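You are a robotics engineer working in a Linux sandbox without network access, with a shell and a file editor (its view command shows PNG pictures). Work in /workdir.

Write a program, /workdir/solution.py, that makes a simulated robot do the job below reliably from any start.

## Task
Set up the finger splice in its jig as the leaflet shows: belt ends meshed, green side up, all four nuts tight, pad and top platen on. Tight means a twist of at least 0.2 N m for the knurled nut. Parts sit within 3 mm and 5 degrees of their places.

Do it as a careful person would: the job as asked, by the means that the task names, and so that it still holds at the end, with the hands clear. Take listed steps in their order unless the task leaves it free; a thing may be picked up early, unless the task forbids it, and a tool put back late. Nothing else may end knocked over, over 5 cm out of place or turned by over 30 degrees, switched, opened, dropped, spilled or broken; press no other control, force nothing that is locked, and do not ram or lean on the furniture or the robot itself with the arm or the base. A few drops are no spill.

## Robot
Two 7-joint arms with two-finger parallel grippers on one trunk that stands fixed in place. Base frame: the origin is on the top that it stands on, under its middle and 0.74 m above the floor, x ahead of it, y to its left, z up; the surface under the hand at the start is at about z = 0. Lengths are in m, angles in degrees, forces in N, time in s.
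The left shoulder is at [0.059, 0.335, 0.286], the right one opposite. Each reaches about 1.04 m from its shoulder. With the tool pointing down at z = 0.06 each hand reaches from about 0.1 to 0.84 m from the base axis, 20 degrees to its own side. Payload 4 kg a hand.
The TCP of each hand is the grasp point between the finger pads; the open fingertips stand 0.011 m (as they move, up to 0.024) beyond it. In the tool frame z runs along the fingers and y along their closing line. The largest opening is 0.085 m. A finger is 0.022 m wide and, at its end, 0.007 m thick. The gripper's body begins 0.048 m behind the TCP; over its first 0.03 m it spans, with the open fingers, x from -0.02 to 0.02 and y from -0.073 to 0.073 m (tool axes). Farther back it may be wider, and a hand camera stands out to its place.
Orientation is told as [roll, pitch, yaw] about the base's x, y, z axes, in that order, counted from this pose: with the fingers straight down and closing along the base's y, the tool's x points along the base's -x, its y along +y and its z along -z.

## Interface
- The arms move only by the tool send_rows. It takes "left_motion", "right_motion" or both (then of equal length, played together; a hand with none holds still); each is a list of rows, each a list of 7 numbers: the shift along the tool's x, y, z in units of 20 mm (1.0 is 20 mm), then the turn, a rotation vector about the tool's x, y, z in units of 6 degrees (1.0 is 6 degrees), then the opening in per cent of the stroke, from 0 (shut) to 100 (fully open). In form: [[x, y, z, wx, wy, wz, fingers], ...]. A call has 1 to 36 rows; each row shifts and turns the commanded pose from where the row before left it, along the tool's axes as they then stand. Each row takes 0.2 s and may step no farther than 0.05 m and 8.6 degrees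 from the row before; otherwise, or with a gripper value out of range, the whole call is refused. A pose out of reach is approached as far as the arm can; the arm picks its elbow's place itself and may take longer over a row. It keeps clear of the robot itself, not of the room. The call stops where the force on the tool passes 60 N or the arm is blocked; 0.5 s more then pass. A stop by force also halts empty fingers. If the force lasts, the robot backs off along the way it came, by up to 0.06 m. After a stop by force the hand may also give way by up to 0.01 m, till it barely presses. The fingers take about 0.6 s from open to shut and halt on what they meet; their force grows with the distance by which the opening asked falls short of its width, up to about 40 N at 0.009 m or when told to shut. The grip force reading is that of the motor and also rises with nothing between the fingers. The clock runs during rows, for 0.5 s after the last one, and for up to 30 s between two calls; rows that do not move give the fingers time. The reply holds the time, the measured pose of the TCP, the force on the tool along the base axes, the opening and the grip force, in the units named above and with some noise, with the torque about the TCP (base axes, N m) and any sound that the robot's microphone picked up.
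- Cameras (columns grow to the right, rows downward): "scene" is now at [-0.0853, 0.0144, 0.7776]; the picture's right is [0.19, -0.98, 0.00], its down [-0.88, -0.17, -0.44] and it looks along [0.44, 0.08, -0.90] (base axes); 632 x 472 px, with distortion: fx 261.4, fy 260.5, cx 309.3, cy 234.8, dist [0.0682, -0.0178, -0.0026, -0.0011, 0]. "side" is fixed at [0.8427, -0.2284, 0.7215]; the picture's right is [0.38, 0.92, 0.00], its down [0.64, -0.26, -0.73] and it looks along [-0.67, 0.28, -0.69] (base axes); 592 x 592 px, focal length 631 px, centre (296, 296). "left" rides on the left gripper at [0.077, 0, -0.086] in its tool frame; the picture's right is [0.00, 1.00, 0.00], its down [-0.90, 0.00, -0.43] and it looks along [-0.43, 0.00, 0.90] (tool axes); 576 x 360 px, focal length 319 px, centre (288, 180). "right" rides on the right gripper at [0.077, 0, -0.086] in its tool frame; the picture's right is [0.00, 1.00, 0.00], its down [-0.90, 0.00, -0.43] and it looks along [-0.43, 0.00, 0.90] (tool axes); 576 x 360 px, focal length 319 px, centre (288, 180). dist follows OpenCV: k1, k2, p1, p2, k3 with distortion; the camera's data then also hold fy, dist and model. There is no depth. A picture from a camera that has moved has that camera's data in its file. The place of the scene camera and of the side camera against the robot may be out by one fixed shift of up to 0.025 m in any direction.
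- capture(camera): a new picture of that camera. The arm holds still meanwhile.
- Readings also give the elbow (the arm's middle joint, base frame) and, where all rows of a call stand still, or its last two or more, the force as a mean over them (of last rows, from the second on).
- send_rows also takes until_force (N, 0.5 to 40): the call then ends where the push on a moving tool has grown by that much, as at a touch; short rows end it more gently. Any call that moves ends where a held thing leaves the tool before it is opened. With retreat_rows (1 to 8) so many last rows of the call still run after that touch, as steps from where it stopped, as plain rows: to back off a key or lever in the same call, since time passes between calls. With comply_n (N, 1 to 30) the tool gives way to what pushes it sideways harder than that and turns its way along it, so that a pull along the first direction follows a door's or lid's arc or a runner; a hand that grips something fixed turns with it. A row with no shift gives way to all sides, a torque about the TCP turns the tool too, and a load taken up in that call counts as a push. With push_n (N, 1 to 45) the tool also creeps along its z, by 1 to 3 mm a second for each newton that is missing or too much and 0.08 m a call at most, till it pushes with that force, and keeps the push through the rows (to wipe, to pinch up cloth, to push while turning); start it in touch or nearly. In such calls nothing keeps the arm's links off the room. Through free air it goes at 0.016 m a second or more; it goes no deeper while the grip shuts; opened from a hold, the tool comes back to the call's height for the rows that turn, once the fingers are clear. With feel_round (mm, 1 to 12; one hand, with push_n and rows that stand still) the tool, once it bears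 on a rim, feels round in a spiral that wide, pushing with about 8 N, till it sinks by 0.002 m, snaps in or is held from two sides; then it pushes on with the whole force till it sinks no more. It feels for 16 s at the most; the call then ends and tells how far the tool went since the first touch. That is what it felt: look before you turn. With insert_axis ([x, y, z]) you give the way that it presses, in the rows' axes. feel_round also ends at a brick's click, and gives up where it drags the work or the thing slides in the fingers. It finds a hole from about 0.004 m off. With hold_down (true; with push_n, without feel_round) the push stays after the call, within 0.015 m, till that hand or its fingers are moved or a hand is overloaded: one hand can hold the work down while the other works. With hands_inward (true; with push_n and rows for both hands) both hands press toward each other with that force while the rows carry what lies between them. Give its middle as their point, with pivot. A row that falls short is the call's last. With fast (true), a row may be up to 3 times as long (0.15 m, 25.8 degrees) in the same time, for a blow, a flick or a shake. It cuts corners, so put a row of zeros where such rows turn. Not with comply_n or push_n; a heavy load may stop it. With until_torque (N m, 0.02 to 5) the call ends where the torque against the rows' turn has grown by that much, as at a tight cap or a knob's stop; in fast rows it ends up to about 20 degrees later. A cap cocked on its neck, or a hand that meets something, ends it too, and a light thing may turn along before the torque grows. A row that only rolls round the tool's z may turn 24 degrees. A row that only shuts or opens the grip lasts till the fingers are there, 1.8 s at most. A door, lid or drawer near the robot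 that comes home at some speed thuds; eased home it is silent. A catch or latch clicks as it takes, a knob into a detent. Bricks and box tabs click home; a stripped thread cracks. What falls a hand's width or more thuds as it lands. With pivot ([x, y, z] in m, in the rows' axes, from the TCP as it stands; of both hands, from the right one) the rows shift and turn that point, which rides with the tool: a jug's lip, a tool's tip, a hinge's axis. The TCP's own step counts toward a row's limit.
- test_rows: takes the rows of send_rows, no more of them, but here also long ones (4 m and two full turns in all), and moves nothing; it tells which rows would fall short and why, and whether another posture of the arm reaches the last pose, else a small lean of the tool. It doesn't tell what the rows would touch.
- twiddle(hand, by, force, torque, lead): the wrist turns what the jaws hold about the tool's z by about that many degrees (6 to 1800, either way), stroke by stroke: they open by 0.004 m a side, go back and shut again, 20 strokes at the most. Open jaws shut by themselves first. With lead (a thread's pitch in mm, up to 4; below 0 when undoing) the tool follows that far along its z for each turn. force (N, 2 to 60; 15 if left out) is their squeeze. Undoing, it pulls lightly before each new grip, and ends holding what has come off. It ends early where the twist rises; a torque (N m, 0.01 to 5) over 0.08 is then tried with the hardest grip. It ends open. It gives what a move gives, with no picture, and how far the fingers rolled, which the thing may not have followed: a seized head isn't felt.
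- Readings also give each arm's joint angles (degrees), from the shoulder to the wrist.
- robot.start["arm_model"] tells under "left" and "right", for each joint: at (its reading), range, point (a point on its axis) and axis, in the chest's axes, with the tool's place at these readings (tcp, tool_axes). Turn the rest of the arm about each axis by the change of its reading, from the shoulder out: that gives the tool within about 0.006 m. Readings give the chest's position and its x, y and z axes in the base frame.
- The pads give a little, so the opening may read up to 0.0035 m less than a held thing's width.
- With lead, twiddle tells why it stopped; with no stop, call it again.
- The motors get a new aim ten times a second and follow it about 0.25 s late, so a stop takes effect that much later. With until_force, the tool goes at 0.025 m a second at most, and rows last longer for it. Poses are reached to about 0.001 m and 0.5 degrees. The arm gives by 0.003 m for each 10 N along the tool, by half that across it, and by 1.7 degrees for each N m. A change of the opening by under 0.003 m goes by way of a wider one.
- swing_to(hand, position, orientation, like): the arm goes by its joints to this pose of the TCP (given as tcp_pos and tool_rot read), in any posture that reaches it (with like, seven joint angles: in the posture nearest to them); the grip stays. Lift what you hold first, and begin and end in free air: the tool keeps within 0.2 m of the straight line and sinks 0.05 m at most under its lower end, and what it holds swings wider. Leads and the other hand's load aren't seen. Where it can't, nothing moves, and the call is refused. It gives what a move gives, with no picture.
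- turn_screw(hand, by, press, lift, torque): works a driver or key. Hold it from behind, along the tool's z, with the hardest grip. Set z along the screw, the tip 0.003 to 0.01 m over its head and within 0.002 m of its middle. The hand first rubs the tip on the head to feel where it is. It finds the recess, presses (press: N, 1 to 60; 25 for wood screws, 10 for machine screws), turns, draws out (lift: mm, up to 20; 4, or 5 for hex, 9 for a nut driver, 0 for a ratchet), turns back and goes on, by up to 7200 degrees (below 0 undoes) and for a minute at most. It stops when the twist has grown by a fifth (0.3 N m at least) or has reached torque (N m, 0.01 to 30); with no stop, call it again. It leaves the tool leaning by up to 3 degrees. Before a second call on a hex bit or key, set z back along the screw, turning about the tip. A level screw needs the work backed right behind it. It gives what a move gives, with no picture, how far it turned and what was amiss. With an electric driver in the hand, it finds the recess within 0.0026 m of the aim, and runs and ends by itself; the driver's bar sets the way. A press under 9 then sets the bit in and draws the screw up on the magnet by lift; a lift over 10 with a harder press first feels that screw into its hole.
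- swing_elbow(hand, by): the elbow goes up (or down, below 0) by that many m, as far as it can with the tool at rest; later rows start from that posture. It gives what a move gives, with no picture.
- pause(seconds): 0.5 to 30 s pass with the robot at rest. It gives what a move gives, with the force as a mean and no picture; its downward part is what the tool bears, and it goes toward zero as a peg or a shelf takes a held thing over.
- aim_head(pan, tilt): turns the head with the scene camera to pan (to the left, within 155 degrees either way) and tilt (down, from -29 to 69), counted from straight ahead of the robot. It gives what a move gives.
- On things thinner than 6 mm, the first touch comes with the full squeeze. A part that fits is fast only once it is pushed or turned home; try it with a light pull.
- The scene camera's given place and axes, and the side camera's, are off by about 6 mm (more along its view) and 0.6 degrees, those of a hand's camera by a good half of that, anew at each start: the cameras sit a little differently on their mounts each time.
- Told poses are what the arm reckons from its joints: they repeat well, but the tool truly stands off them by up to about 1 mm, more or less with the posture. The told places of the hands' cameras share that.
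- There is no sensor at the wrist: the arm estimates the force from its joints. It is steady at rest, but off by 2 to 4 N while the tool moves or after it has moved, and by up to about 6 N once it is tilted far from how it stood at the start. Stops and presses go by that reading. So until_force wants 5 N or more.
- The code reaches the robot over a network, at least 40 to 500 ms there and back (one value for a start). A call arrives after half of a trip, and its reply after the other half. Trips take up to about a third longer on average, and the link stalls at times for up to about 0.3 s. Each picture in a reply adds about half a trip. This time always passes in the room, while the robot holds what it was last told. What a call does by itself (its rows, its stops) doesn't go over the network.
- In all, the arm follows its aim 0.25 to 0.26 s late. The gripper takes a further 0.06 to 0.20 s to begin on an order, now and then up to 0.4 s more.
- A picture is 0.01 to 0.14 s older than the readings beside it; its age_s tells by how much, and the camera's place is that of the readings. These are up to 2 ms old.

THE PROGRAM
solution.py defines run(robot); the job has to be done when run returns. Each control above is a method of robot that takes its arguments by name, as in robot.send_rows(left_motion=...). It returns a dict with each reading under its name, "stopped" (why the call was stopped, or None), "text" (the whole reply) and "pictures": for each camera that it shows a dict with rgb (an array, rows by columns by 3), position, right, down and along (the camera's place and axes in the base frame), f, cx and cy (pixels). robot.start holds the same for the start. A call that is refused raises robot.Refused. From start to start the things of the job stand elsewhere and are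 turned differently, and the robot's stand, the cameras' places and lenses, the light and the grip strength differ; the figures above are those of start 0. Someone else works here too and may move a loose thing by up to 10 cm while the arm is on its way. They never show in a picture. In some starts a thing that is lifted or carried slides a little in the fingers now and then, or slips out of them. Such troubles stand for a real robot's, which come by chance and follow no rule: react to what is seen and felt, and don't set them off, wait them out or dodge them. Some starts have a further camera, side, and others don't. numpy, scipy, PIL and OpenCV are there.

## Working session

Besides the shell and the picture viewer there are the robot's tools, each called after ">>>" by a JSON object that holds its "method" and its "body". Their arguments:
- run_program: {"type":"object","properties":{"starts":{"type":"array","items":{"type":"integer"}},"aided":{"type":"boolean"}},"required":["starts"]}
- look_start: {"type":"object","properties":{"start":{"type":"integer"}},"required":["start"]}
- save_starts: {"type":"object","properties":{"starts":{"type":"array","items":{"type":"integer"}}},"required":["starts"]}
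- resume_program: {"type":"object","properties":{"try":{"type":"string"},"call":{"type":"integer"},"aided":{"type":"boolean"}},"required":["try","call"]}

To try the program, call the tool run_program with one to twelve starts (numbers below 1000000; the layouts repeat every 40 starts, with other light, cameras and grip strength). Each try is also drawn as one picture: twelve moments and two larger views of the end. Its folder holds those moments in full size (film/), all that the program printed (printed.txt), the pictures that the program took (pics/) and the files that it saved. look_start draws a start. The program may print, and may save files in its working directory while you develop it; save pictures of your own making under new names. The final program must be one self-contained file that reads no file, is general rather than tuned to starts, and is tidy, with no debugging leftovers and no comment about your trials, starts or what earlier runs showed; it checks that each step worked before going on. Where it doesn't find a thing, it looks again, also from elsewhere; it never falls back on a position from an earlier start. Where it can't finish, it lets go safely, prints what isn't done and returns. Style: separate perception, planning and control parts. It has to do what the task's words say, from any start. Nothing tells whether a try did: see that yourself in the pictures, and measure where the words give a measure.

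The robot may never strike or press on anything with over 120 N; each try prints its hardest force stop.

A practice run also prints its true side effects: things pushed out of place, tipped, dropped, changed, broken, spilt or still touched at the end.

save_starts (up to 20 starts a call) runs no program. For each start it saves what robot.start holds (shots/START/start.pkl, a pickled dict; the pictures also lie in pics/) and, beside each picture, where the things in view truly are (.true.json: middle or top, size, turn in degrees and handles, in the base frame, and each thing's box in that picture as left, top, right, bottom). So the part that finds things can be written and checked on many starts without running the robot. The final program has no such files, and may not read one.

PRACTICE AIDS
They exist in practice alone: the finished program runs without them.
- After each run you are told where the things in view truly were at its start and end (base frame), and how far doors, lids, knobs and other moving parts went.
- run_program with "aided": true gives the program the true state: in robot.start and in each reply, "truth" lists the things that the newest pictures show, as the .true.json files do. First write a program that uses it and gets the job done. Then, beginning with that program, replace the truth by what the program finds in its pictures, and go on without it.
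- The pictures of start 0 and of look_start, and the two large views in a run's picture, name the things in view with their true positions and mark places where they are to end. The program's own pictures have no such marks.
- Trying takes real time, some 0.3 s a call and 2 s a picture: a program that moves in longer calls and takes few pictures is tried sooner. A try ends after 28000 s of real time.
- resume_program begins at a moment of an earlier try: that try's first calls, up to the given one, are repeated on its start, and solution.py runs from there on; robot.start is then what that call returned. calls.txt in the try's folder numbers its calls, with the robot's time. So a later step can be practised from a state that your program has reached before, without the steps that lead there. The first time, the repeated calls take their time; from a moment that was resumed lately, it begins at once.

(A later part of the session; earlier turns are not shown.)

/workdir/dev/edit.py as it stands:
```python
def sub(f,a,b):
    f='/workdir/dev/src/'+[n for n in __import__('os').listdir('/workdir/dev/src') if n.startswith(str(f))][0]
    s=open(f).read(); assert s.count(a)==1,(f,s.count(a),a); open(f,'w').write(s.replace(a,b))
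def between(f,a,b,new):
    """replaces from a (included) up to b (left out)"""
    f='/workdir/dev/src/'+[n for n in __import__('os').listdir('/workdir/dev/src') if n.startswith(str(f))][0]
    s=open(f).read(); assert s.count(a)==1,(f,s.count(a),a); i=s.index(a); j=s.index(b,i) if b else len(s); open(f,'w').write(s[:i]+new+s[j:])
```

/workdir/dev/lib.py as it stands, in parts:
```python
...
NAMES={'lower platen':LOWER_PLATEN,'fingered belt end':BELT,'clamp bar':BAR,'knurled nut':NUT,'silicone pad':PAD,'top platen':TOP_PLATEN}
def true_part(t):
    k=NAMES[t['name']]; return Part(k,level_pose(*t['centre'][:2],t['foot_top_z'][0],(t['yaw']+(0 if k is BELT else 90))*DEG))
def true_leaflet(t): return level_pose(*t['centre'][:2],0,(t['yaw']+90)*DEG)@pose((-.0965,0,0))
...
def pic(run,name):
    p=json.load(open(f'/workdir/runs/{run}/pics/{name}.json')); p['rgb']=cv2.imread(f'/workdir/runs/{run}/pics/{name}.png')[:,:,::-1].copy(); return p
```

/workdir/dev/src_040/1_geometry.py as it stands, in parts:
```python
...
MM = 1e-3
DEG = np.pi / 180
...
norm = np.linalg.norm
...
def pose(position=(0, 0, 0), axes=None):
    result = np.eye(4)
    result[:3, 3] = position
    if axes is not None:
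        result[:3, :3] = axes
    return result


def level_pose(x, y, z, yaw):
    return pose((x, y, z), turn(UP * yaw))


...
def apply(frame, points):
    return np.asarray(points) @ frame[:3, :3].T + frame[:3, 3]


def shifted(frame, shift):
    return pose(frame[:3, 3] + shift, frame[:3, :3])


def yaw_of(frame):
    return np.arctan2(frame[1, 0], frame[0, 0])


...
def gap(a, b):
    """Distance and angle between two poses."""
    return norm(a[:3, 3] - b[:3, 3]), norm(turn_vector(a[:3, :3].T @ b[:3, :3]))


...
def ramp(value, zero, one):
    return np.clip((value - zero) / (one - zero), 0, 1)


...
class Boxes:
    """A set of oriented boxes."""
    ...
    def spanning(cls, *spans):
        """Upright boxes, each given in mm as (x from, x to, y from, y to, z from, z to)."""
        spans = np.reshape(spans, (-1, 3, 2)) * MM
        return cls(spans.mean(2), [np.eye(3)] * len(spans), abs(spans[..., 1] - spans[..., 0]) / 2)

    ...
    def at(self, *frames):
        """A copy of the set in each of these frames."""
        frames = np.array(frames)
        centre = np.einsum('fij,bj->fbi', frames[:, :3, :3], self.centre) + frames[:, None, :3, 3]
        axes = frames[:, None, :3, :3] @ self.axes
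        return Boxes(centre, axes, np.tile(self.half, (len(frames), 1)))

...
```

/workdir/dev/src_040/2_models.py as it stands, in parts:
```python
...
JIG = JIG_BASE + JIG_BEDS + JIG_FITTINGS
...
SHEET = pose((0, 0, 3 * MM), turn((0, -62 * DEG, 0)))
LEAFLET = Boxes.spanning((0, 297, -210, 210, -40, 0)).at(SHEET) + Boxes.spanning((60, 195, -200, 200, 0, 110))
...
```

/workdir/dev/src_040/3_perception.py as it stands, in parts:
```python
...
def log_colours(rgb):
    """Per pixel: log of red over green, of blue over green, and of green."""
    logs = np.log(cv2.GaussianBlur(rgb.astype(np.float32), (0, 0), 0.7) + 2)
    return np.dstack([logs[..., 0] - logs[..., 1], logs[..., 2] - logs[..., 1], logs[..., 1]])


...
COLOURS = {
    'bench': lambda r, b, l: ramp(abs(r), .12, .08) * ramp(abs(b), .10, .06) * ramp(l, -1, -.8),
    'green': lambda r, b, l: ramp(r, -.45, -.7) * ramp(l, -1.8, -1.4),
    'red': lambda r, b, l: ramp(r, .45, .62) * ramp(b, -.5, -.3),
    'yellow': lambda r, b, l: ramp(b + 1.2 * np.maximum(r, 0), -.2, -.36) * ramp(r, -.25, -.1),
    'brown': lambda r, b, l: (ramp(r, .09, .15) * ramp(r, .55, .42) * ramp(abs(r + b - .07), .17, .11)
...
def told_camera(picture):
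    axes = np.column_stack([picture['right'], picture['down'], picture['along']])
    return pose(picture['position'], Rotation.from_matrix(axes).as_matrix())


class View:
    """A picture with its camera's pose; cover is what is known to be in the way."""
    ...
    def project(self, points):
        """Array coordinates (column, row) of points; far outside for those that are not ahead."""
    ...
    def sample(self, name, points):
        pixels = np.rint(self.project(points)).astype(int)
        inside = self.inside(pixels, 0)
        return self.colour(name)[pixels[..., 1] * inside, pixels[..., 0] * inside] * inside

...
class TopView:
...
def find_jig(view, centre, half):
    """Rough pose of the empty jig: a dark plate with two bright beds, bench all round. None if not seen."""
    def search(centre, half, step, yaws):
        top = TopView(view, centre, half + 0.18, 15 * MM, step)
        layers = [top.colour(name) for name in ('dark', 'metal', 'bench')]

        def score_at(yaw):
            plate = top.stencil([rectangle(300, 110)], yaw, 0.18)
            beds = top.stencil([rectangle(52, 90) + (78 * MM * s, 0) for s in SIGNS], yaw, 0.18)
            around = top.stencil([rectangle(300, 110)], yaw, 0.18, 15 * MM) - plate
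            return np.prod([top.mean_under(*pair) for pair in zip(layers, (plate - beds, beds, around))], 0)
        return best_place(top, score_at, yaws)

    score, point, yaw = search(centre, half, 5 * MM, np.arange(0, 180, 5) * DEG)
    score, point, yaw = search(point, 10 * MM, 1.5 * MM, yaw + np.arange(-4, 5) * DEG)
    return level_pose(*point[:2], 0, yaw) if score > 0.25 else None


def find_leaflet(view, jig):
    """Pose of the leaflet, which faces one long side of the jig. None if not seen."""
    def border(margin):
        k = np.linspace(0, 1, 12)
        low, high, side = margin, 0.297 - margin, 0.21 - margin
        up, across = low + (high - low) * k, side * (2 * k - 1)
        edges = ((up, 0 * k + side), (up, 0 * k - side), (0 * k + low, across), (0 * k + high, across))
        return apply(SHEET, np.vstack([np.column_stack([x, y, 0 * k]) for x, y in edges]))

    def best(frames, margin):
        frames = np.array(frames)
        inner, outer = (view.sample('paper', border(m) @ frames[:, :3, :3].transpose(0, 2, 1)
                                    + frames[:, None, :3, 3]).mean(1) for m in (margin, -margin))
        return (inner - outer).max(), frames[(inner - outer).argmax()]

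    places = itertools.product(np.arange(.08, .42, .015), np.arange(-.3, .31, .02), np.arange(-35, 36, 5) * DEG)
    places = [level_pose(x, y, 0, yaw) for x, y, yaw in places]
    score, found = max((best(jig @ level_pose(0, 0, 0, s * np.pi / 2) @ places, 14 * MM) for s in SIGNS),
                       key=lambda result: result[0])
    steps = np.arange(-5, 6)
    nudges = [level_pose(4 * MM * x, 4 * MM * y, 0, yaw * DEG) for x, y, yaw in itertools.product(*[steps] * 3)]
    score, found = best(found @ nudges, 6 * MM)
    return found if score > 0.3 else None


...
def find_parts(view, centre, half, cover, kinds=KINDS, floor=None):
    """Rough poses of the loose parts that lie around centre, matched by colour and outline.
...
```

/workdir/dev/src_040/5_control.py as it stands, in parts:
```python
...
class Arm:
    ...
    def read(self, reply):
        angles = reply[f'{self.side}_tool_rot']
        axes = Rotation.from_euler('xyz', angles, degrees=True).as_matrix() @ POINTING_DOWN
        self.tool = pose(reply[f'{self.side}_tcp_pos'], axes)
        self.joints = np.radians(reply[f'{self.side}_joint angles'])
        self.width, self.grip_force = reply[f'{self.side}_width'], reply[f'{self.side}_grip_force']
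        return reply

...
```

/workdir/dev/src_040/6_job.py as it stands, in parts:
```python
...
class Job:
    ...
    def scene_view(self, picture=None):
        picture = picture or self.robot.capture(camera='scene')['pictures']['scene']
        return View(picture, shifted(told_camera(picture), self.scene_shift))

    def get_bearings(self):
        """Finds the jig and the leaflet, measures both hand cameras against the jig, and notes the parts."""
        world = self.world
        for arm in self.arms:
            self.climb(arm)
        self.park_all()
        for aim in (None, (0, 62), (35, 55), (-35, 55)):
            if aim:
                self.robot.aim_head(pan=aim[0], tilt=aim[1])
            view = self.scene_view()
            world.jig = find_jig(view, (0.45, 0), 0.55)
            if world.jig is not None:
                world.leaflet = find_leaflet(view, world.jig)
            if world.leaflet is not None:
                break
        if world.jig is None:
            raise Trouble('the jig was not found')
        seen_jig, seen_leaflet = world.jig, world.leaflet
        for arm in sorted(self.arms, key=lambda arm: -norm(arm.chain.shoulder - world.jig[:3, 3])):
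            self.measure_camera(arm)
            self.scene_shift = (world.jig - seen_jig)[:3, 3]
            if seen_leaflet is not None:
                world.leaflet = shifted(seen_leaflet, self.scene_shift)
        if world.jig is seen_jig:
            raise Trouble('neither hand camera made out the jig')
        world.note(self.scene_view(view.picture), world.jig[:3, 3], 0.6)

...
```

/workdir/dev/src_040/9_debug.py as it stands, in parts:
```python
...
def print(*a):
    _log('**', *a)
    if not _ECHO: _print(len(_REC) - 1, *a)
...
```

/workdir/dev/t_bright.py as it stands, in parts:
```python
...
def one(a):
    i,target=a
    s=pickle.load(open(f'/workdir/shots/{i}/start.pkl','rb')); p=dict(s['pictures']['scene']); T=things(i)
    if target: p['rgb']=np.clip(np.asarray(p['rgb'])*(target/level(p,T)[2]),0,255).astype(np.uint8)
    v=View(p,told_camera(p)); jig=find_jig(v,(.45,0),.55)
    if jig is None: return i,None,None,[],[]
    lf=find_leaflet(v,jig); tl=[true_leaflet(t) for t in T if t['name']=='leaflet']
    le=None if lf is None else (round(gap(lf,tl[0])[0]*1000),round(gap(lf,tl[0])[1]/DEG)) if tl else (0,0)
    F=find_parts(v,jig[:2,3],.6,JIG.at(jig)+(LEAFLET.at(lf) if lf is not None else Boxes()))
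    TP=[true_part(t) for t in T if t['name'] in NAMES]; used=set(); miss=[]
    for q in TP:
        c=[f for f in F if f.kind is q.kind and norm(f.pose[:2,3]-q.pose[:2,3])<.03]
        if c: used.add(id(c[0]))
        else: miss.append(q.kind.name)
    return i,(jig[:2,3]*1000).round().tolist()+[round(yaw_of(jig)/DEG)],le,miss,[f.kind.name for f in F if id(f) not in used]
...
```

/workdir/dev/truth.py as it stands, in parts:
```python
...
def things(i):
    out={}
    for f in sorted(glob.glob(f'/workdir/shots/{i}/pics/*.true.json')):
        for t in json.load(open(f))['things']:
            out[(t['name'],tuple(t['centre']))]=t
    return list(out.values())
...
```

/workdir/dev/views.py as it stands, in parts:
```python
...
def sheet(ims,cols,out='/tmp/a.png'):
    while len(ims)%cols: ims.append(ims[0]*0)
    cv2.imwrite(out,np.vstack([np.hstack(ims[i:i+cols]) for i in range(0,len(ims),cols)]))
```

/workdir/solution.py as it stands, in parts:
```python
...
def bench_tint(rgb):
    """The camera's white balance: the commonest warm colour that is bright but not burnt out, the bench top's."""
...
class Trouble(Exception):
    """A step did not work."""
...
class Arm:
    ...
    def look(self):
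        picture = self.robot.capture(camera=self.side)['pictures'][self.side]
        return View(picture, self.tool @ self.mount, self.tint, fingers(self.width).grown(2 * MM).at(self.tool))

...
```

```bash
cd /workdir/dev; cat edit.py; python3 - <<'P'
exec(open('edit.py').read())
between(3,"    @cached_property\n    def colours(self):","    @cached_property\n    def greenness",'''    @cached_property
    def burnt_out(self):
        """For each pixel and channel, whether it is at the top of the camera's range."""
        return ramp(cv2.blur(self.rgb, (3, 3)).astype(np.float32), 247, 253)

    @cached_property
    def colours(self):
        """The log colours less those of the bench. Where its green is burnt out, its blue tells how bright it is."""
        colours = log_colours(self.rgb) - np.append(self.tint, 0).astype(np.float32)
        red, blue, light = colours.transpose(2, 0, 1)
        blue += 0.1 * self.burnt_out[..., 2]
        plain = (abs(red) < 0.04) & (abs(blue) < 0.04) & (light > 4)
        levels = np.append(light[plain], (light + blue)[(self.burnt_out[..., 1] > 0.9) & (abs(blue) < 0.1)])
        self.level = np.percentile(levels, 60) if len(levels) > 200 else 5.3
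        light -= self.level
        return colours

    def colour(self, name):
        if name not in self.maps:
            layer = COLOURS[name](*self.colours.transpose(2, 0, 1))
            if name == 'bench' and self.level > np.log(250):            # so bright that it may look white
                layer = np.maximum(layer, self.burnt_out[..., 1] * (self.colours[..., 1] > 0))
            self.maps[name] = layer.astype(np.float32)
        return self.maps[name]

''')
P
sed -n 40,85p src/3_perception.py
```

```text
def sub(f,a,b):
    f='/workdir/dev/src/'+[n for n in __import__('os').listdir('/workdir/dev/src') if n.startswith(str(f))][0]
    s=open(f).read(); assert s.count(a)==1,(f,s.count(a),a); open(f,'w').write(s.replace(a,b))
def between(f,a,b,new):
    """replaces from a (included) up to b (left out)"""
    f='/workdir/dev/src/'+[n for n in __import__('os').listdir('/workdir/dev/src') if n.startswith(str(f))][0]
    s=open(f).read(); assert s.count(a)==1,(f,s.count(a),a); i=s.index(a); j=s.index(b,i) if b else len(s); open(f,'w').write(s[:i]+new+s[j:])
    return pose(picture['position'], Rotation.from_matrix(axes).as_matrix())


class View:
    """A picture with its camera's pose; cover is what is known to be in the way."""

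    def __init__(self, picture, camera, tint=None, cover=None):
        self.picture = picture
        self.rgb = np.asarray(picture['rgb'])
        self.tint = bench_tint(self.rgb) if tint is None else tint
        self.camera, self.eye = camera, camera[:3, 3]
        self.cover = cover or Boxes()
        self.maps = {}

    @cached_property
    def burnt_out(self):
        """For each pixel and channel, whether it is at the top of the camera's range."""
        return ramp(cv2.blur(self.rgb, (3, 3)).astype(np.float32), 247, 253)

    @cached_property
    def colours(self):
        """The log colours less those of the bench. Where its green is burnt out, its blue tells how bright it is."""
        colours = log_colours(self.rgb) - np.append(self.tint, 0).astype(np.float32)
        red, blue, light = colours.transpose(2, 0, 1)
        blue += 0.1 * self.burnt_out[..., 2]
        plain = (abs(red) < 0.04) & (abs(blue) < 0.04) & (light > 4)
        levels = np.append(light[plain], (light + blue)[(self.burnt_out[..., 1] > 0.9) & (abs(blue) < 0.1)])
        self.level = np.percentile(levels, 60) if len(levels) > 200 else 5.3
        light -= self.level
        return colours

    def colour(self, name):
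        if name not in self.maps:
            layer = COLOURS[name](*self.colours.transpose(2, 0, 1))
            if name == 'bench' and self.level > np.log(250):            # so bright that it may look white
                layer = np.maximum(layer, self.burnt_out[..., 1] * (self.colours[..., 1] > 0))
            self.maps[name] = layer.astype(np.float32)
        return self.maps[name]

    @cached_property
    def greenness(self):
        """The excess of green light, in which a belt's outline shows apart from its shadow and its underside."""
        return 255 * (self.rgb / 255) ** 2.2 @ (-0.8, 1.6, -0.8)

    @property
    def aim(self):
```

```bash
cd /workdir/dev; python3 - <<'P'
exec(open('edit.py').read())
between(3,"    @cached_property\n    def colours(self):","    @cached_property\n    def greenness",'''    @cached_property
    def colours(self):
        """The layers of log colours, white-balanced on the bench."""
        red, blue, light = (log_colours(self.rgb) - np.append(self.tint, 0).astype(np.float32)).transpose(2, 0, 1)
        return red, blue + 0.1 * self.burnt_out[..., 2], light

    @cached_property
    def bench_light(self):
        """The log of the bench's green. Where that is burnt out, its blue tells it."""
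        red, blue, light = self.colours
        plain = (abs(red) < 0.04) & (abs(blue) < 0.04) & (light > 4)
        levels = np.append(light[plain], (light + blue)[(self.burnt_out[..., 1] > 0.9) & (abs(blue) < 0.1)])
        return np.percentile(levels, 60) if len(levels) > 200 else 5.3

    def colour(self, name):
        if name not in self.maps:
            red, blue, light = self.colours
            layer = COLOURS[name](red, blue, light - self.bench_light)
            if name == 'bench' and self.bench_light > np.log(250):      # so bright that it may look white
                layer = np.maximum(layer, self.burnt_out[..., 1] * (blue > 0))
            self.maps[name] = layer.astype(np.float32)
        return self.maps[name]

''')
P
cat > t_b2.py <<'P'
from lib import *
T=things(2033); tl=[true_leaflet(t) for t in T if t['name']=='leaflet'][0]
TP=[true_part(t) for t in T if t['name'] in NAMES]
import re
src=open('src/3_perception.py').read()
exec(re.search(r'def find_jig.*?\n\n\n',src,re.S).group(0).replace("    return level_pose(*point[:2], 0, yaw) if","    print('score',round(score,2),end=' ')\n    return level_pose(*point[:2], 0, yaw) if"))
exec(re.search(r'def find_leaflet.*?\n\n\n',src,re.S).group(0).replace("    return found if","    print('lscore',round(score,2),end=' ')\n    return found if"))
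for n in ('000','010','012','014','016'):
  for gain in (1,1.06):
    p=pic('042_start2033',n+'_scene'); p['rgb']=np.clip(p['rgb']*float(gain),0,255).astype(np.uint8); v=View(p,told_camera(p)); print(n,gain,round(np.exp(v.bench_light)),end=' ')
    jig=find_jig(v,(.45,0),.55)
    if jig is None: print(); continue
    lf=find_leaflet(v,jig)
    F=find_parts(v,jig[:2,3],.6,JIG.at(jig)+(LEAFLET.at(lf) if lf is not None else Boxes())); used=set(); miss=[]
    for q in TP:
        c=[f for f in F if f.kind is q.kind and norm(f.pose[:2,3]-q.pose[:2,3])<.03]
        if c: used.add(id(c[0]))
        else: miss.append(q.kind.name)
    print(jig[:2,3],round(yaw_of(jig)/DEG),lf is not None and ((lf-tl)[:2,3]*1000,round(gap(lf,tl)[1]/DEG)),'miss',miss,'false',[(f.kind.name,f.pose[:2,3]) for f in F if id(f) not in used])
P
time python3 - < t_b2.py
```

```text
000 1 270 score 0.59 lscore 0.31 [0.59 0.02] 0 (array([-99.13, -31.44]), 1) miss ['belt end'] false [('belt end', array([ 0.9 , -0.01]))]
000 1.06 276 score 0.5 lscore 0.27 [0.59 0.02] 0 False miss ['top platen'] false []
010 1 272 score 0.55 lscore 0.29 [0.59 0.02] 0 False miss ['belt end', 'top platen'] false [('belt end', array([ 0.9 , -0.01]))]
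010 1.06 274 score 0.45 lscore 0.29 [0.59 0.02] 0 False miss ['top platen'] false []
012 1 273 score 0.55 lscore 0.31 [0.59 0.02] 0 (array([-112.13,  -14.94]), 1) miss ['belt end', 'top platen'] false [('belt end', array([ 0.9 , -0.01]))]
012 1.06 275 score 0.45 lscore 0.29 [0.59 0.02] 0 False miss ['belt end', 'top platen'] false [('belt end', array([ 0.9 , -0.01]))]
014 1 273 score 0.57 lscore 0.3 [0.59 0.02] 0 (array([-113.13,  -19.44]), 5) miss ['top platen'] false []
014 1.06 272 score 0.46 lscore 0.28 [0.59 0.02] 0 False miss ['top platen'] false []
016 1 275 score 0.6 lscore 0.35 [0.59 0.02] 0 (array([201.87, 313.06]), 176) miss ['top platen', 'nut'] false []
016 1.06 273 score 0.5 lscore 0.3 [0.59 0.02] 0 False miss ['top platen'] false []
real	0m40.351s
user	0m39.701s
sys	0m0.831s
```

```bash
cd /workdir/dev; grep -n -B1 -A3 "^SHEET\|^LEAFLET" src/2_models.py; python3 - <<'P'
from lib import *
tiles=[];maps=[]
U,W=np.meshgrid(np.arange(.33,-.03,-.002),np.arange(.25,-.25,-.002),indexing='ij')
P3=apply(SHEET,np.column_stack([U.ravel(),W.ravel(),0*U.ravel()]))
for s in (2019,2020,2021,2022,2023,2024,2037,2031,2033):
    run=f'04{1+(s>2030)}_start{s}'
    f=sorted(glob.glob(f'/workdir/runs/{run}/pics/*_scene.png'))[1]
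    p=pic(run,f.split('/')[-1][:-4]); v=View(p,told_camera(p)); jig=find_jig(v,(.45,0),.55); lf=find_leaflet(v,jig)
    if s==2033: lf=shifted([true_leaflet(t) for t in things(2033) if t['name']=='leaflet'][0],jig[:3,3]-(.58,.03,0))
    px=v.project(apply(lf,P3)).reshape(*U.shape,2).astype(np.float32)
    tiles.append(cv2.remap(v.rgb[...,::-1].copy(),px,None,cv2.INTER_LINEAR)); maps.append(cv2.remap(v.colour('paper'),px,None,cv2.INTER_LINEAR))
m=np.mean(maps[:-1],0)
tiles+= [np.dstack([np.uint8(255*x)]*3) for x in (m,maps[0],maps[-1])]
np.save('/tmp/sheet.npy',m)
cv2.imwrite('/tmp/a.png',cv2.resize(np.vstack([np.hstack(tiles[i:i+4]) for i in range(0,12,4)]),None,fx=1.5,fy=1.5))
P
```

```text
111-# The leaflet's frame lies under the middle of its lower edge; the sheet leans back along x.
112:SHEET = pose((0, 0, 3 * MM), turn((0, -62 * DEG, 0)))
113:LEAFLET = Boxes.spanning((0, 297, -210, 210, -40, 0)).at(SHEET) + Boxes.spanning((60, 195, -200, 200, 0, 110))
114-TRUNK = Boxes.post(0, 0, 48 * MM, 60 * MM) + Boxes.spanning((-70, 55, -32, 32, 60, 135), (-110, 15, -22, 22, 135, 850))
115-
116-FULL_OPENING, HALF_FINGER = 85 * MM, 11 * MM
```

View /tmp/a.png

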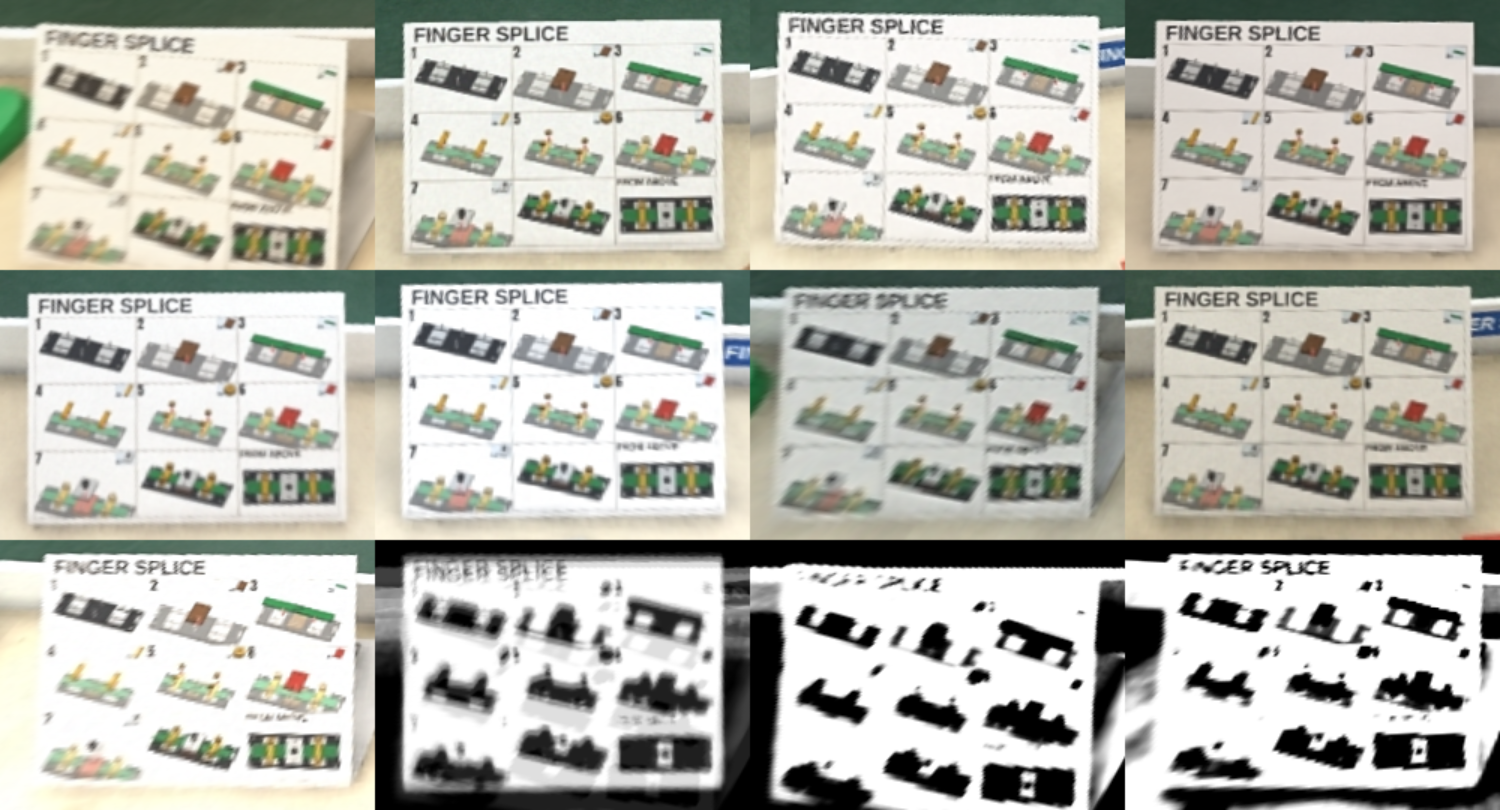

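```bash
cd /workdir/dev; python3 - <<'P'
exec(open('edit.py').read())
between(3,"def find_leaflet(view, jig):","    places = itertools.product(np.arange(.08",'''def find_leaflet(view, jig):
    """Pose of the leaflet, which faces one long side of the jig: paper inside its edge, but not outside it
    or on its drawings. None if not seen."""
    def border(margin):
        k = np.linspace(0, 1, 12)
        low, high, side = margin, 0.297 - margin, 0.21 - margin
        up, across = low + (high - low) * k, side * (2 * k - 1)
        edges = ((up, 0 * k + side), (up, 0 * k - side), (0 * k + low, across), (0 * k + high, across))
        return np.vstack([np.column_stack([x, y, 0 * k]) for x, y in edges])

    def best(frames, margin):
        sheets = np.array(frames) @ SHEET
        inner, outer, drawn = (view.sample('paper', points @ sheets[:, :3, :3].transpose(0, 2, 1)
                                           + sheets[:, None, :3, 3]).mean(1)
                               for points in (border(margin), border(-margin), DRAWINGS))
        scores = inner - 0.6 * outer - 0.4 * drawn
        return scores.max(), frames[scores.argmax()]

''')
sub(2,"LEAFLET = Boxes.spanning((0, 297","DRAWINGS = MM * np.array([(row + 0.2 * k, column + k, 0) for row in (230, 123, 42) for column in (-135, 0, 135)\n                          for k in range(-30, 31, 15)])     # points on the sheet's nine drawings\nLEAFLET = Boxes.spanning((0, 297")
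P
cat > t_leaf.py <<'P'
from lib import *
import re,os
from multiprocessing import Pool
cv2.setNumThreads(1)
exec(re.search(r'def find_leaflet.*?\n\n\n',open('src_040/3_perception.py').read(),re.S).group(0).replace('find_leaflet','old').replace("return found if score > 0.3 else None","return score,found"))
exec(re.search(r'def find_leaflet.*?\n\n\n',open('src/3_perception.py').read(),re.S).group(0).replace('find_leaflet','new').replace("return found if score > 0.3 else None","return score,found"))
def truth(layout):
    for i in sorted(map(int,os.listdir('/workdir/shots'))):
        if i%40==layout:
            t=[t for t in things(i) if t['name']=='leaflet']
            if t: return true_leaflet(t[0])
    return true_leaflet(dict(centre=[0.605,-0.27],yaw=177))
def one(a):
    run,k,gain=a; s=int(run.split('start')[1])
    f=sorted(glob.glob(f'/workdir/runs/{run}/pics/*_scene.png'))[k]; p=pic(run,f.split('/')[-1][:-4])
    if gain:
        v=View(p,told_camera(p)); p['rgb']=np.clip(p['rgb']*(gain/np.exp(v.bench_light+v.tint[1])),0,255).astype(np.uint8)
    v=View(p,told_camera(p)); jig=find_jig(v,(.4,0),.25)
    if jig is None: return a,None
    tj=np.array([min((.22,.27,.32,.58),key=lambda x:abs(x-jig[0,3])),.03+.05*round((jig[1,3]-.03)/.05),0]); tl=truth(s%40); out=[]
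    for fn in(old,new):
        sc,lf=fn(v,jig); lf=shifted(lf,tj-jig[:3,3]); out+=[round(float(sc),2),round(gap(lf,tl)[0]*1000),round(gap(lf,tl)[1]/DEG)]
    return a,out
runs=[f'04{1+(s>2030)}_start{s}' for s in range(2019,2043)]
jobs=[(r,1,0) for r in runs]+[('042_start2033',k,0) for k in(2,3,4)]+[(r,1,g) for g in(245,262) for r in runs[::2]+['042_start2036']]
with Pool(2) as pool:
    for a,o in pool.imap(one,jobs): print(a,o)
P
time python3 - < t_leaf.py
```

```text
('041_start2019', 1, 0) [0.54, 78, 3, 0.58, 54, 1]
('041_start2020', 1, 0) [0.76, 11, 1, 0.73, 11, 1]
('041_start2021', 1, 0) [0.59, 10, 1, 0.61, 10, 3]
('041_start2022', 1, 0) [0.71, 12, 1, 0.72, 12, 1]
('041_start2023', 1, 0) [0.74, 11, 1, 0.74, 7, 1]
('041_start2024', 1, 0) [0.55, 10, 1, 0.59, 10, 0]
('041_start2025', 1, 0) [0.61, 8, 0, 0.66, 7, 1]
('041_start2026', 1, 0) [0.67, 1, 1, 0.69, 5, 1]
('041_start2027', 1, 0) [0.73, 10, 2, 0.72, 10, 2]
('041_start2028', 1, 0) [0.72, 9, 1, 0.74, 9, 1]
('041_start2029', 1, 0) [0.81, 8, 1, 0.78, 8, 1]
('041_start2030', 1, 0) [0.7, 10, 0, 0.71, 10, 1]
('042_start2031', 1, 0) [0.68, 50, 0, 0.7, 50, 1]
('042_start2032', 1, 0) [0.74, 10, 0, 0.72, 10, 0]
('042_start2033', 1, 0) [0.29, 135, 6, 0.54, 11, 0]
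('042_start2034', 1, 0) [0.84, 11, 1, 0.8, 11, 1]
('042_start2035', 1, 0) [0.63, 5, 0, 0.67, 9, 0]
('042_start2036', 1, 0) [0.67, 12, 1, 0.69, 12, 1]
('042_start2037', 1, 0) [0.53, 8, 0, 0.59, 8, 0]
('042_start2038', 1, 0) [0.89, 6, 1, 0.82, 6, 1]
('042_start2039', 1, 0) [0.68, 8, 2, 0.7, 8, 2]
('042_start2040', 1, 0) [0.84, 6, 0, 0.8, 6, 0]
('042_start2041', 1, 0) [0.6, 11, 1, 0.64, 11, 1]
('042_start2042', 1, 0) [0.84, 1, 1, 0.79, 4, 1]
('042_start2033', 2, 0) [0.31, 123, 1, 0.54, 15, 0]
('042_start2033', 3, 0) [0.3, 119, 5, 0.53, 13, 1]
('042_start2033', 4, 0) [0.35, 373, 176, 0.54, 15, 1]
('041_start2019', 1, 245) [0.54, 54, 1, 0.63, 54, 1]
('041_start2021', 1, 245) [0.59, 10, 1, 0.62, 7, 0]
('041_start2023', 1, 245) [0.71, 7, 1, 0.72, 7, 1]
('041_start2025', 1, 245) [0.59, 8, 1, 0.65, 6, 0]
('041_start2027', 1, 245) [0.71, 10, 2, 0.7, 10, 2]
('041_start2029', 1, 245) [0.75, 8, 1, 0.73, 6, 2]
('042_start2031', 1, 245) [0.65, 50, 1, 0.68, 50, 1]
('042_start2033', 1, 245) [0.3, 108, 1, 0.39, 123, 4]
('042_start2035', 1, 245) [0.75, 13, 0, 0.75, 13, 0]
('042_start2037', 1, 245) [0.49, 13, 1, 0.56, 13, 1]
('042_start2039', 1, 245) [0.85, 8, 0, 0.8, 8, 0]
('042_start2041', 1, 245) [0.61, 7, 1, 0.63, 7, 1]
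('042_start2036', 1, 245) [0.65, 4, 2, 0.67, 9, 0]
('041_start2019', 1, 262) None
('041_start2021', 1, 262) [0.49, 37, 1, 0.55, 12, 2]
('041_start2023', 1, 262) [0.64, 7, 0, 0.67, 7, 1]
('041_start2025', 1, 262) [0.51, 3, 0, 0.56, 3, 0]
('041_start2027', 1, 262) [0.73, 10, 2, 0.71, 10, 2]
('041_start2029', 1, 262) [0.71, 5, 0, 0.73, 5, 0]
('042_start2031', 1, 262) [0.41, 53, 1, 0.45, 182, 4]
('042_start2033', 1, 262) [0.22, 393, 171, 0.4, 123, 4]
('042_start2035', 1, 262) [0.63, 9, 1, 0.68, 9, 1]
('042_start2037', 1, 262) [0.41, 14, 1, 0.51, 6, 1]
('042_start2039', 1, 262) None
('042_start2041', 1, 262) [0.49, 34, 0, 0.54, 7, 1]
('042_start2036', 1, 262) [0.58, 4, 2, 0.62, 5, 0]
real	0m50.140s
user	1m30.047s
sys	0m7.567s
```

```bash
cd /workdir/dev; cat > t_leaf2.py <<'P'
from lib import *
import re,os
from multiprocessing import Pool
cv2.setNumThreads(1)
base=re.search(r'def find_leaflet.*?\n\n\n',open('src/3_perception.py').read(),re.S).group(0).replace("return found if score > 0.3 else None","return score,found")
fns=[]
for w in (0.4,0.5,0.6,0.7):
    exec(base.replace('find_leaflet','f').replace('0.6 * outer - 0.4 * drawn',f'{1-w} * outer - {w} * drawn')); fns.append(f)
JIGS={2019:(.58,.03),2020:(.22,-.07),2021:(.32,.03),2022:(.32,.03),2023:(.22,-.07),2024:(.32,-.07),2025:(.32,-.12),2026:(.32,.08),2027:(.32,.03),2028:(.32,.13),2029:(.32,.03),2030:(.32,-.07),2031:(.27,-.02),2032:(.32,-.07),2033:(.58,.03),2034:(.32,-.12),2035:(.32,.03),2036:(.32,.13),2037:(.58,.03),2038:(.32,.03),2039:(.32,.03),2040:(.27,-.02),2041:(.32,-.07),2042:(.32,.03)}
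def truth(layout):
    for i in sorted(map(int,os.listdir('/workdir/shots'))):
        if i%40==layout:
            t=[t for t in things(i) if t['name']=='leaflet']
            if t: return true_leaflet(t[0])
    return true_leaflet(dict(centre=[0.605,-0.27],yaw=177))
def one(a):
    run,k,gain=a; s=int(run.split('start')[1])
    f=sorted(glob.glob(f'/workdir/runs/{run}/pics/*_scene.png'))[k]; p=pic(run,f.split('/')[-1][:-4])
    v=View(p,told_camera(p)); jig=find_jig(v,JIGS[s],.06)
    if gain:
        p['rgb']=np.clip(p['rgb']*(gain/np.exp(v.bench_light+v.tint[1])),0,255).astype(np.uint8); v=View(p,told_camera(p))
    tj=np.array([*JIGS[s],0]); tl=truth(s%40); out=[]
    for fn in fns:
        sc,lf=fn(v,jig); lf=shifted(lf,tj-jig[:3,3]); out+=[(round(float(sc),2),round(gap(lf,tl)[0]*1000),round(gap(lf,tl)[1]/DEG))]
    return a,out
runs=[f'04{1+(s>2030)}_start{s}' for s in range(2019,2043)]
jobs=[(r,1,0) for r in runs]+[('042_start2033',k,g) for k in(2,3,4) for g in(0,245,255)]+[(r,1,g) for g in(245,262) for r in runs[::2]]
with Pool(2) as pool:
    for a,o in pool.imap(one,jobs): print(a[0][-4:],a[1:],*o)
P
time python3 - < t_leaf2.py
```

```text
2019 (1, 0) (0.58, 7, 1) (0.6, 7, 1) (0.61, 7, 0) (0.62, 7, 0)
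2020 (1, 0) (0.73, 11, 1) (0.72, 11, 1) (0.72, 11, 1) (0.72, 7, 1)
2021 (1, 0) (0.61, 10, 3) (0.63, 16, 4) (0.64, 10, 3) (0.67, 13, 3)
2022 (1, 0) (0.72, 12, 1) (0.73, 12, 1) (0.73, 12, 1) (0.73, 12, 1)
2023 (1, 0) (0.74, 7, 1) (0.74, 7, 1) (0.74, 7, 1) (0.74, 7, 1)
2024 (1, 0) (0.59, 10, 0) (0.6, 10, 0) (0.62, 10, 0) (0.64, 13, 1)
2025 (1, 0) (0.66, 7, 1) (0.68, 10, 1) (0.69, 10, 1) (0.7, 10, 1)
2026 (1, 0) (0.69, 5, 1) (0.69, 5, 1) (0.7, 9, 3) (0.71, 9, 3)
2027 (1, 0) (0.72, 10, 2) (0.72, 10, 2) (0.72, 10, 2) (0.72, 10, 2)
2028 (1, 0) (0.74, 9, 1) (0.74, 9, 0) (0.75, 9, 0) (0.75, 9, 0)
2029 (1, 0) (0.78, 8, 1) (0.77, 8, 1) (0.76, 8, 1) (0.75, 8, 1)
2030 (1, 0) (0.71, 10, 1) (0.72, 10, 1) (0.73, 10, 1) (0.72, 8, 1)
2031 (1, 0) (0.7, 8, 1) (0.71, 8, 1) (0.71, 5, 1) (0.72, 5, 1)
2032 (1, 0) (0.72, 10, 0) (0.72, 10, 0) (0.72, 10, 0) (0.72, 18, 2)
2033 (1, 0) (0.54, 11, 0) (0.55, 11, 0) (0.56, 12, 1) (0.59, 12, 1)
2034 (1, 0) (0.8, 11, 1) (0.79, 11, 1) (0.78, 11, 1) (0.77, 11, 1)
2035 (1, 0) (0.67, 9, 0) (0.68, 9, 0) (0.71, 12, 0) (0.72, 8, 1)
2036 (1, 0) (0.69, 12, 1) (0.7, 12, 1) (0.71, 12, 1) (0.72, 8, 0)
2037 (1, 0) (0.59, 8, 0) (0.6, 8, 0) (0.63, 4, 1) (0.66, 4, 1)
2038 (1, 0) (0.82, 6, 1) (0.81, 6, 1) (0.79, 6, 1) (0.78, 5, 0)
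2039 (1, 0) (0.7, 8, 2) (0.7, 8, 2) (0.71, 8, 2) (0.71, 8, 2)
2040 (1, 0) (0.8, 6, 0) (0.79, 5, 1) (0.8, 7, 0) (0.79, 7, 0)
2041 (1, 0) (0.64, 11, 1) (0.65, 11, 1) (0.66, 11, 1) (0.67, 11, 1)
2042 (1, 0) (0.79, 4, 1) (0.77, 4, 1) (0.76, 4, 1) (0.75, 4, 1)
2033 (2, 0) (0.54, 15, 0) (0.55, 15, 0) (0.57, 15, 0) (0.58, 15, 1)
2033 (2, 245) (0.39, 127, 4) (0.54, 15, 0) (0.56, 15, 1) (0.58, 15, 1)
2033 (2, 255) (0.43, 15, 0) (0.45, 15, 0) (0.49, 15, 2) (0.54, 15, 2)
2033 (3, 0) (0.53, 13, 1) (0.56, 13, 1) (0.6, 13, 1) (0.63, 16, 0)
2033 (3, 245) (0.51, 15, 1) (0.54, 15, 1) (0.56, 15, 1) (0.61, 16, 0)
2033 (3, 255) (0.45, 15, 1) (0.49, 15, 1) (0.54, 10, 0) (0.59, 10, 0)
2033 (4, 0) (0.54, 15, 1) (0.57, 15, 1) (0.6, 15, 1) (0.63, 15, 1)
2033 (4, 245) (0.52, 15, 1) (0.55, 15, 1) (0.59, 15, 1) (0.62, 15, 1)
2033 (4, 255) (0.33, 358, 2) (0.46, 16, 1) (0.51, 16, 1) (0.55, 16, 1)
2019 (1, 245) (0.66, 7, 0) (0.68, 7, 0) (0.71, 7, 0) (0.71, 9, 0)
2021 (1, 245) (0.62, 7, 0) (0.62, 7, 0) (0.64, 13, 3) (0.66, 13, 3)
2023 (1, 245) (0.72, 7, 1) (0.72, 7, 1) (0.73, 7, 1) (0.73, 7, 1)
2025 (1, 245) (0.65, 6, 0) (0.66, 6, 0) (0.67, 6, 0) (0.68, 10, 1)
2027 (1, 245) (0.7, 10, 2) (0.7, 10, 2) (0.7, 10, 1) (0.71, 10, 1)
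2029 (1, 245) (0.74, 6, 2) (0.74, 6, 2) (0.74, 6, 2) (0.74, 6, 2)
2031 (1, 245) (0.68, 8, 1) (0.69, 8, 1) (0.7, 8, 1) (0.7, 5, 1)
2033 (1, 245) (0.39, 123, 4) (0.42, 123, 4) (0.45, 123, 4) (0.48, 123, 4)
2035 (1, 245) (0.73, 9, 0) (0.74, 9, 0) (0.74, 9, 0) (0.75, 9, 0)
2037 (1, 245) (0.59, 13, 1) (0.61, 13, 1) (0.62, 13, 1) (0.65, 4, 1)
2039 (1, 245) (0.8, 8, 2) (0.8, 8, 2) (0.81, 8, 2) (0.81, 8, 2)
2041 (1, 245) (0.63, 7, 1) (0.64, 7, 1) (0.64, 7, 1) (0.65, 12, 2)
2019 (1, 262) (0.64, 7, 0) (0.67, 7, 0) (0.7, 7, 0) (0.74, 7, 0)
2021 (1, 262) (0.56, 10, 1) (0.58, 10, 1) (0.6, 10, 1) (0.63, 11, 2)
2023 (1, 262) (0.67, 7, 1) (0.68, 7, 1) (0.69, 7, 1) (0.7, 7, 1)
2025 (1, 262) (0.58, 6, 0) (0.6, 7, 1) (0.61, 10, 1) (0.64, 10, 1)
2027 (1, 262) (0.71, 10, 2) (0.71, 10, 2) (0.71, 10, 2) (0.7, 10, 2)
2029 (1, 262) (0.73, 5, 0) (0.73, 5, 0) (0.73, 5, 0) (0.74, 6, 2)
2031 (1, 262) (0.53, 4, 1) (0.55, 4, 1) (0.59, 8, 0) (0.64, 8, 2)
2033 (1, 262) (0.4, 123, 4) (0.44, 123, 4) (0.48, 123, 4) (0.51, 123, 4)
2035 (1, 262) (0.68, 9, 1) (0.69, 9, 1) (0.71, 9, 0) (0.73, 9, 0)
2037 (1, 262) (0.49, 4, 1) (0.53, 4, 1) (0.57, 4, 1) (0.62, 4, 1)
2039 (1, 262) (0.51, 12, 1) (0.55, 12, 1) (0.58, 8, 1) (0.62, 4, 2)
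2041 (1, 262) (0.53, 7, 1) (0.55, 12, 1) (0.59, 12, 1) (0.62, 12, 1)
real	1m28.021s
user	2m31.945s
sys	0m18.432s
```

```bash
cd /workdir/dev; python3 - <<'P'
exec(open('edit.py').read())
sub(3,'''    """Pose of the leaflet, which faces one long side of the jig: paper inside its edge, but not outside it
    or on its drawings. None if not seen."""''','''    """How clearly the leaflet is seen, and its pose (None if it is not seen).

    It faces one long side of the jig. There is paper inside its edge, but neither outside it nor on its drawings.
    """''')
sub(3,"scores = inner - 0.6 * outer - 0.4 * drawn","scores = inner - (outer + drawn) / 2")
sub(3,"    return found if score > 0.3 else None","    return score, found if score > 0.3 else None")
between(6,"        for aim in (None, (0, 62)","        for arm in sorted(self.arms, key=lambda arm: -norm(",'''        view, seen_jig, seen_leaflet = self.survey()
        world.jig, world.leaflet = seen_jig, seen_leaflet
''')
sub(6,'''    def get_bearings(self):''','''    def survey(self):
        """Turns the head till it sees jig and leaflet clearly. Gives the best view, and their poses in it."""
        looks = []
        for aim in (None, (0, 62), (35, 55), (-35, 55)):
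            if aim:
                self.robot.aim_head(pan=aim[0], tilt=aim[1])
            view = self.scene_view()
            jig = find_jig(view, (0.45, 0), 0.55)
            if jig is not None:
                clearness, leaflet = find_leaflet(view, jig)
                looks.append((clearness, view, jig, leaflet))
                if clearness > 0.5:
                    break
        if not looks:
            raise Trouble('the jig was not found')
        return max(looks, key=lambda look: look[0])[1:]

    def get_bearings(self):''')
P
sed -n '/def survey/,/def measure_camera/p' src/6_job.py; ./build.sh final; python3 - < lint.py; awk 'length>120' ../solution.py
cat > t_reg.py <<'P'
# old against new colour maps on hand and scene pictures of the last runs
import glob,json,cv2,numpy as np,importlib.util,random,collections
def load(n,f):
    s=importlib.util.spec_from_file_location(n,f); m=importlib.util.module_from_spec(s); import sys; sys.modules[n]=m; s.loader.exec_module(m); return m
O,N=load('o','/workdir/dev/final_041.py'),load('n','/workdir/solution.py')
random.seed(1)
for d in sorted(glob.glob('/workdir/runs/04[12]_*')+glob.glob('/workdir/runs/03[6-9]_start1037')+glob.glob('/workdir/runs/03*_start10')+glob.glob('/workdir/runs/03*_start21')):
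    out=[]
    for cam in('scene','left','right'):
        fs=sorted(glob.glob(f'{d}/pics/*_{cam}.png'))
        if len(fs)<2: continue
        def P(f):
            p=json.load(open(f[:-4]+'.json')); p['rgb']=cv2.imread(f)[:,:,::-1].copy(); return p
        tint=O.bench_tint(P(fs[1])['rgb']); worst=0; lv=0
        for f in random.sample(fs,min(5,len(fs))):
            p=P(f); a,b=O.View(p,O.told_camera(p),tint),N.View(p,N.told_camera(p),tint)
            worst=max(worst,max(abs(a.colour(c)-b.colour(c)).mean() for c in O.COLOURS)); lv=max(lv,np.exp(b.bench_light))
        out.append(f'{cam} {worst:.3f} {lv:.0f}')
    print(d.split('/')[-1],*out,sep=' | ')
P
time python3 - < t_reg.py
```

```text
    def survey(self):
        """Turns the head till it sees jig and leaflet clearly. Gives the best view, and their poses in it."""
        looks = []
        for aim in (None, (0, 62), (35, 55), (-35, 55)):
            if aim:
                self.robot.aim_head(pan=aim[0], tilt=aim[1])
            view = self.scene_view()
            jig = find_jig(view, (0.45, 0), 0.55)
            if jig is not None:
                clearness, leaflet = find_leaflet(view, jig)
                looks.append((clearness, view, jig, leaflet))
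                if clearness > 0.5:
                    break
        if not looks:
            raise Trouble('the jig was not found')
        return max(looks, key=lambda look: look[0])[1:]

    def get_bearings(self):
        """Finds the jig and the leaflet, measures both hand cameras against the jig, and notes the parts."""
        world = self.world
        for arm in self.arms:
            self.climb(arm)
        self.park_all()
        view, seen_jig, seen_leaflet = self.survey()
        world.jig, world.leaflet = seen_jig, seen_leaflet
        for arm in sorted(self.arms, key=lambda arm: -norm(arm.chain.shoulder - world.jig[:3, 3])):
            self.measure_camera(arm)
            self.scene_shift = (world.jig - seen_jig)[:3, 3]
            if seen_leaflet is not None:
                world.leaflet = shifted(seen_leaflet, self.scene_shift)
        if world.jig is seen_jig:
            raise Trouble('neither hand camera made out the jig')
        world.note(self.scene_view(view.picture), world.jig[:3, 3], 0.6)

    def measure_camera(self, arm):
2310 lines
once: ['__add__']
037_start1037 | scene 0.000 228 | left 0.000 247 | right 0.000 228
041_start2019 | scene 0.000 237 | left 0.000 215 | right 0.000 220
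041_start2020 | scene 0.000 234 | left 0.000 229 | right 0.052 260
041_start2021 | scene 0.000 240 | left 0.000 235 | right 0.000 232
041_start2022 | scene 0.000 199 | left 0.001 236 | right 0.000 209
041_start2023 | scene 0.000 235 | left 0.000 234 | right 0.000 231
041_start2024 | scene 0.038 252 | left 0.000 181 | right 0.000 218
041_start2025 | scene 0.000 206 | left 0.000 210 | right 0.000 207
041_start2026 | scene 0.000 225 | left 0.000 206 | right 0.000 227
041_start2027 | scene 0.000 231 | left 0.000 220 | right 0.000 205
041_start2028 | scene 0.000 187 | left 0.000 185 | right 0.000 182
041_start2029 | scene 0.000 231 | left 0.078 257 | right 0.000 214
041_start2030 | scene 0.000 216 | left 0.000 216 | right 0.000 203
042_start2031 | scene 0.000 192 | left 0.000 194 | right 0.000 213
042_start2032 | scene 0.000 215 | left 0.001 237 | right 0.000 217
042_start2033 | scene 0.200 275
042_start2034 | scene 0.000 236 | left 0.182 263 | right 0.000 236
042_start2035 | scene 0.000 197 | left 0.000 197 | right 0.000 188
042_start2036 | scene 0.000 218 | left 0.176 259 | right 0.000 179
042_start2037 | scene 0.000 194 | left 0.000 190 | right 0.000 184
042_start2038 | scene 0.000 189 | left 0.000 190 | right 0.000 193
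042_start2039 | scene 0.000 198 | left 0.000 215 | right 0.000 195
042_start2040 | scene 0.000 181 | left 0.000 216 | right 0.000 222
042_start2041 | scene 0.000 216 | left 0.000 220 | right 0.000 229
042_start2042 | scene 0.000 222 | left 0.000 212 | right 0.000 228
real	0m26.540s
user	0m22.885s
sys	0m3.522s
```

```bash
cd /workdir/dev; python3 - <<'P'
import glob,json,cv2,numpy as np,importlib.util,sys
def load(n,f):
    s=importlib.util.spec_from_file_location(n,f); m=importlib.util.module_from_spec(s); sys.modules[n]=m; s.loader.exec_module(m); return m
O,N=load('o','/workdir/dev/final_041.py'),load('n','/workdir/solution.py')
def P(f):
    p=json.load(open(f[:-4]+'.json')); p['rgb']=cv2.imread(f)[:,:,::-1].copy(); return p
for d,cam in(('042_start2034','left'),('042_start2036','left'),('041_start2029','left')):
    fs=sorted(glob.glob(f'/workdir/runs/{d}/pics/*_{cam}.png')); tint=O.bench_tint(P(fs[1])['rgb']); w={c:0 for c in O.COLOURS}
    for f in fs[::3]:
        p=P(f); a,b=O.View(p,O.told_camera(p),tint),N.View(p,N.told_camera(p),tint)
        for c in w: w[c]=max(w[c],round(float(abs(a.colour(c)-b.colour(c)).mean()),3))
    print(d,w)
P
cp ../solution.py final_043.py; cp -r src src_043
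```

```text
042_start2034 {'bench': 0.283, 'green': 0, 'red': 0, 'yellow': 0, 'brown': 0.002, 'wood': 0, 'metal': 0.006, 'paper': 0.008, 'dark': 0.01}
042_start2036 {'bench': 0.009, 'green': 0, 'red': 0, 'yellow': 0, 'brown': 0, 'wood': 0, 'metal': 0, 'paper': 0.001, 'dark': 0.001}
041_start2029 {'bench': 0.078, 'green': 0, 'red': 0, 'yellow': 0, 'brown': 0, 'wood': 0, 'metal': 0.001, 'paper': 0.005, 'dark': 0.002}
```

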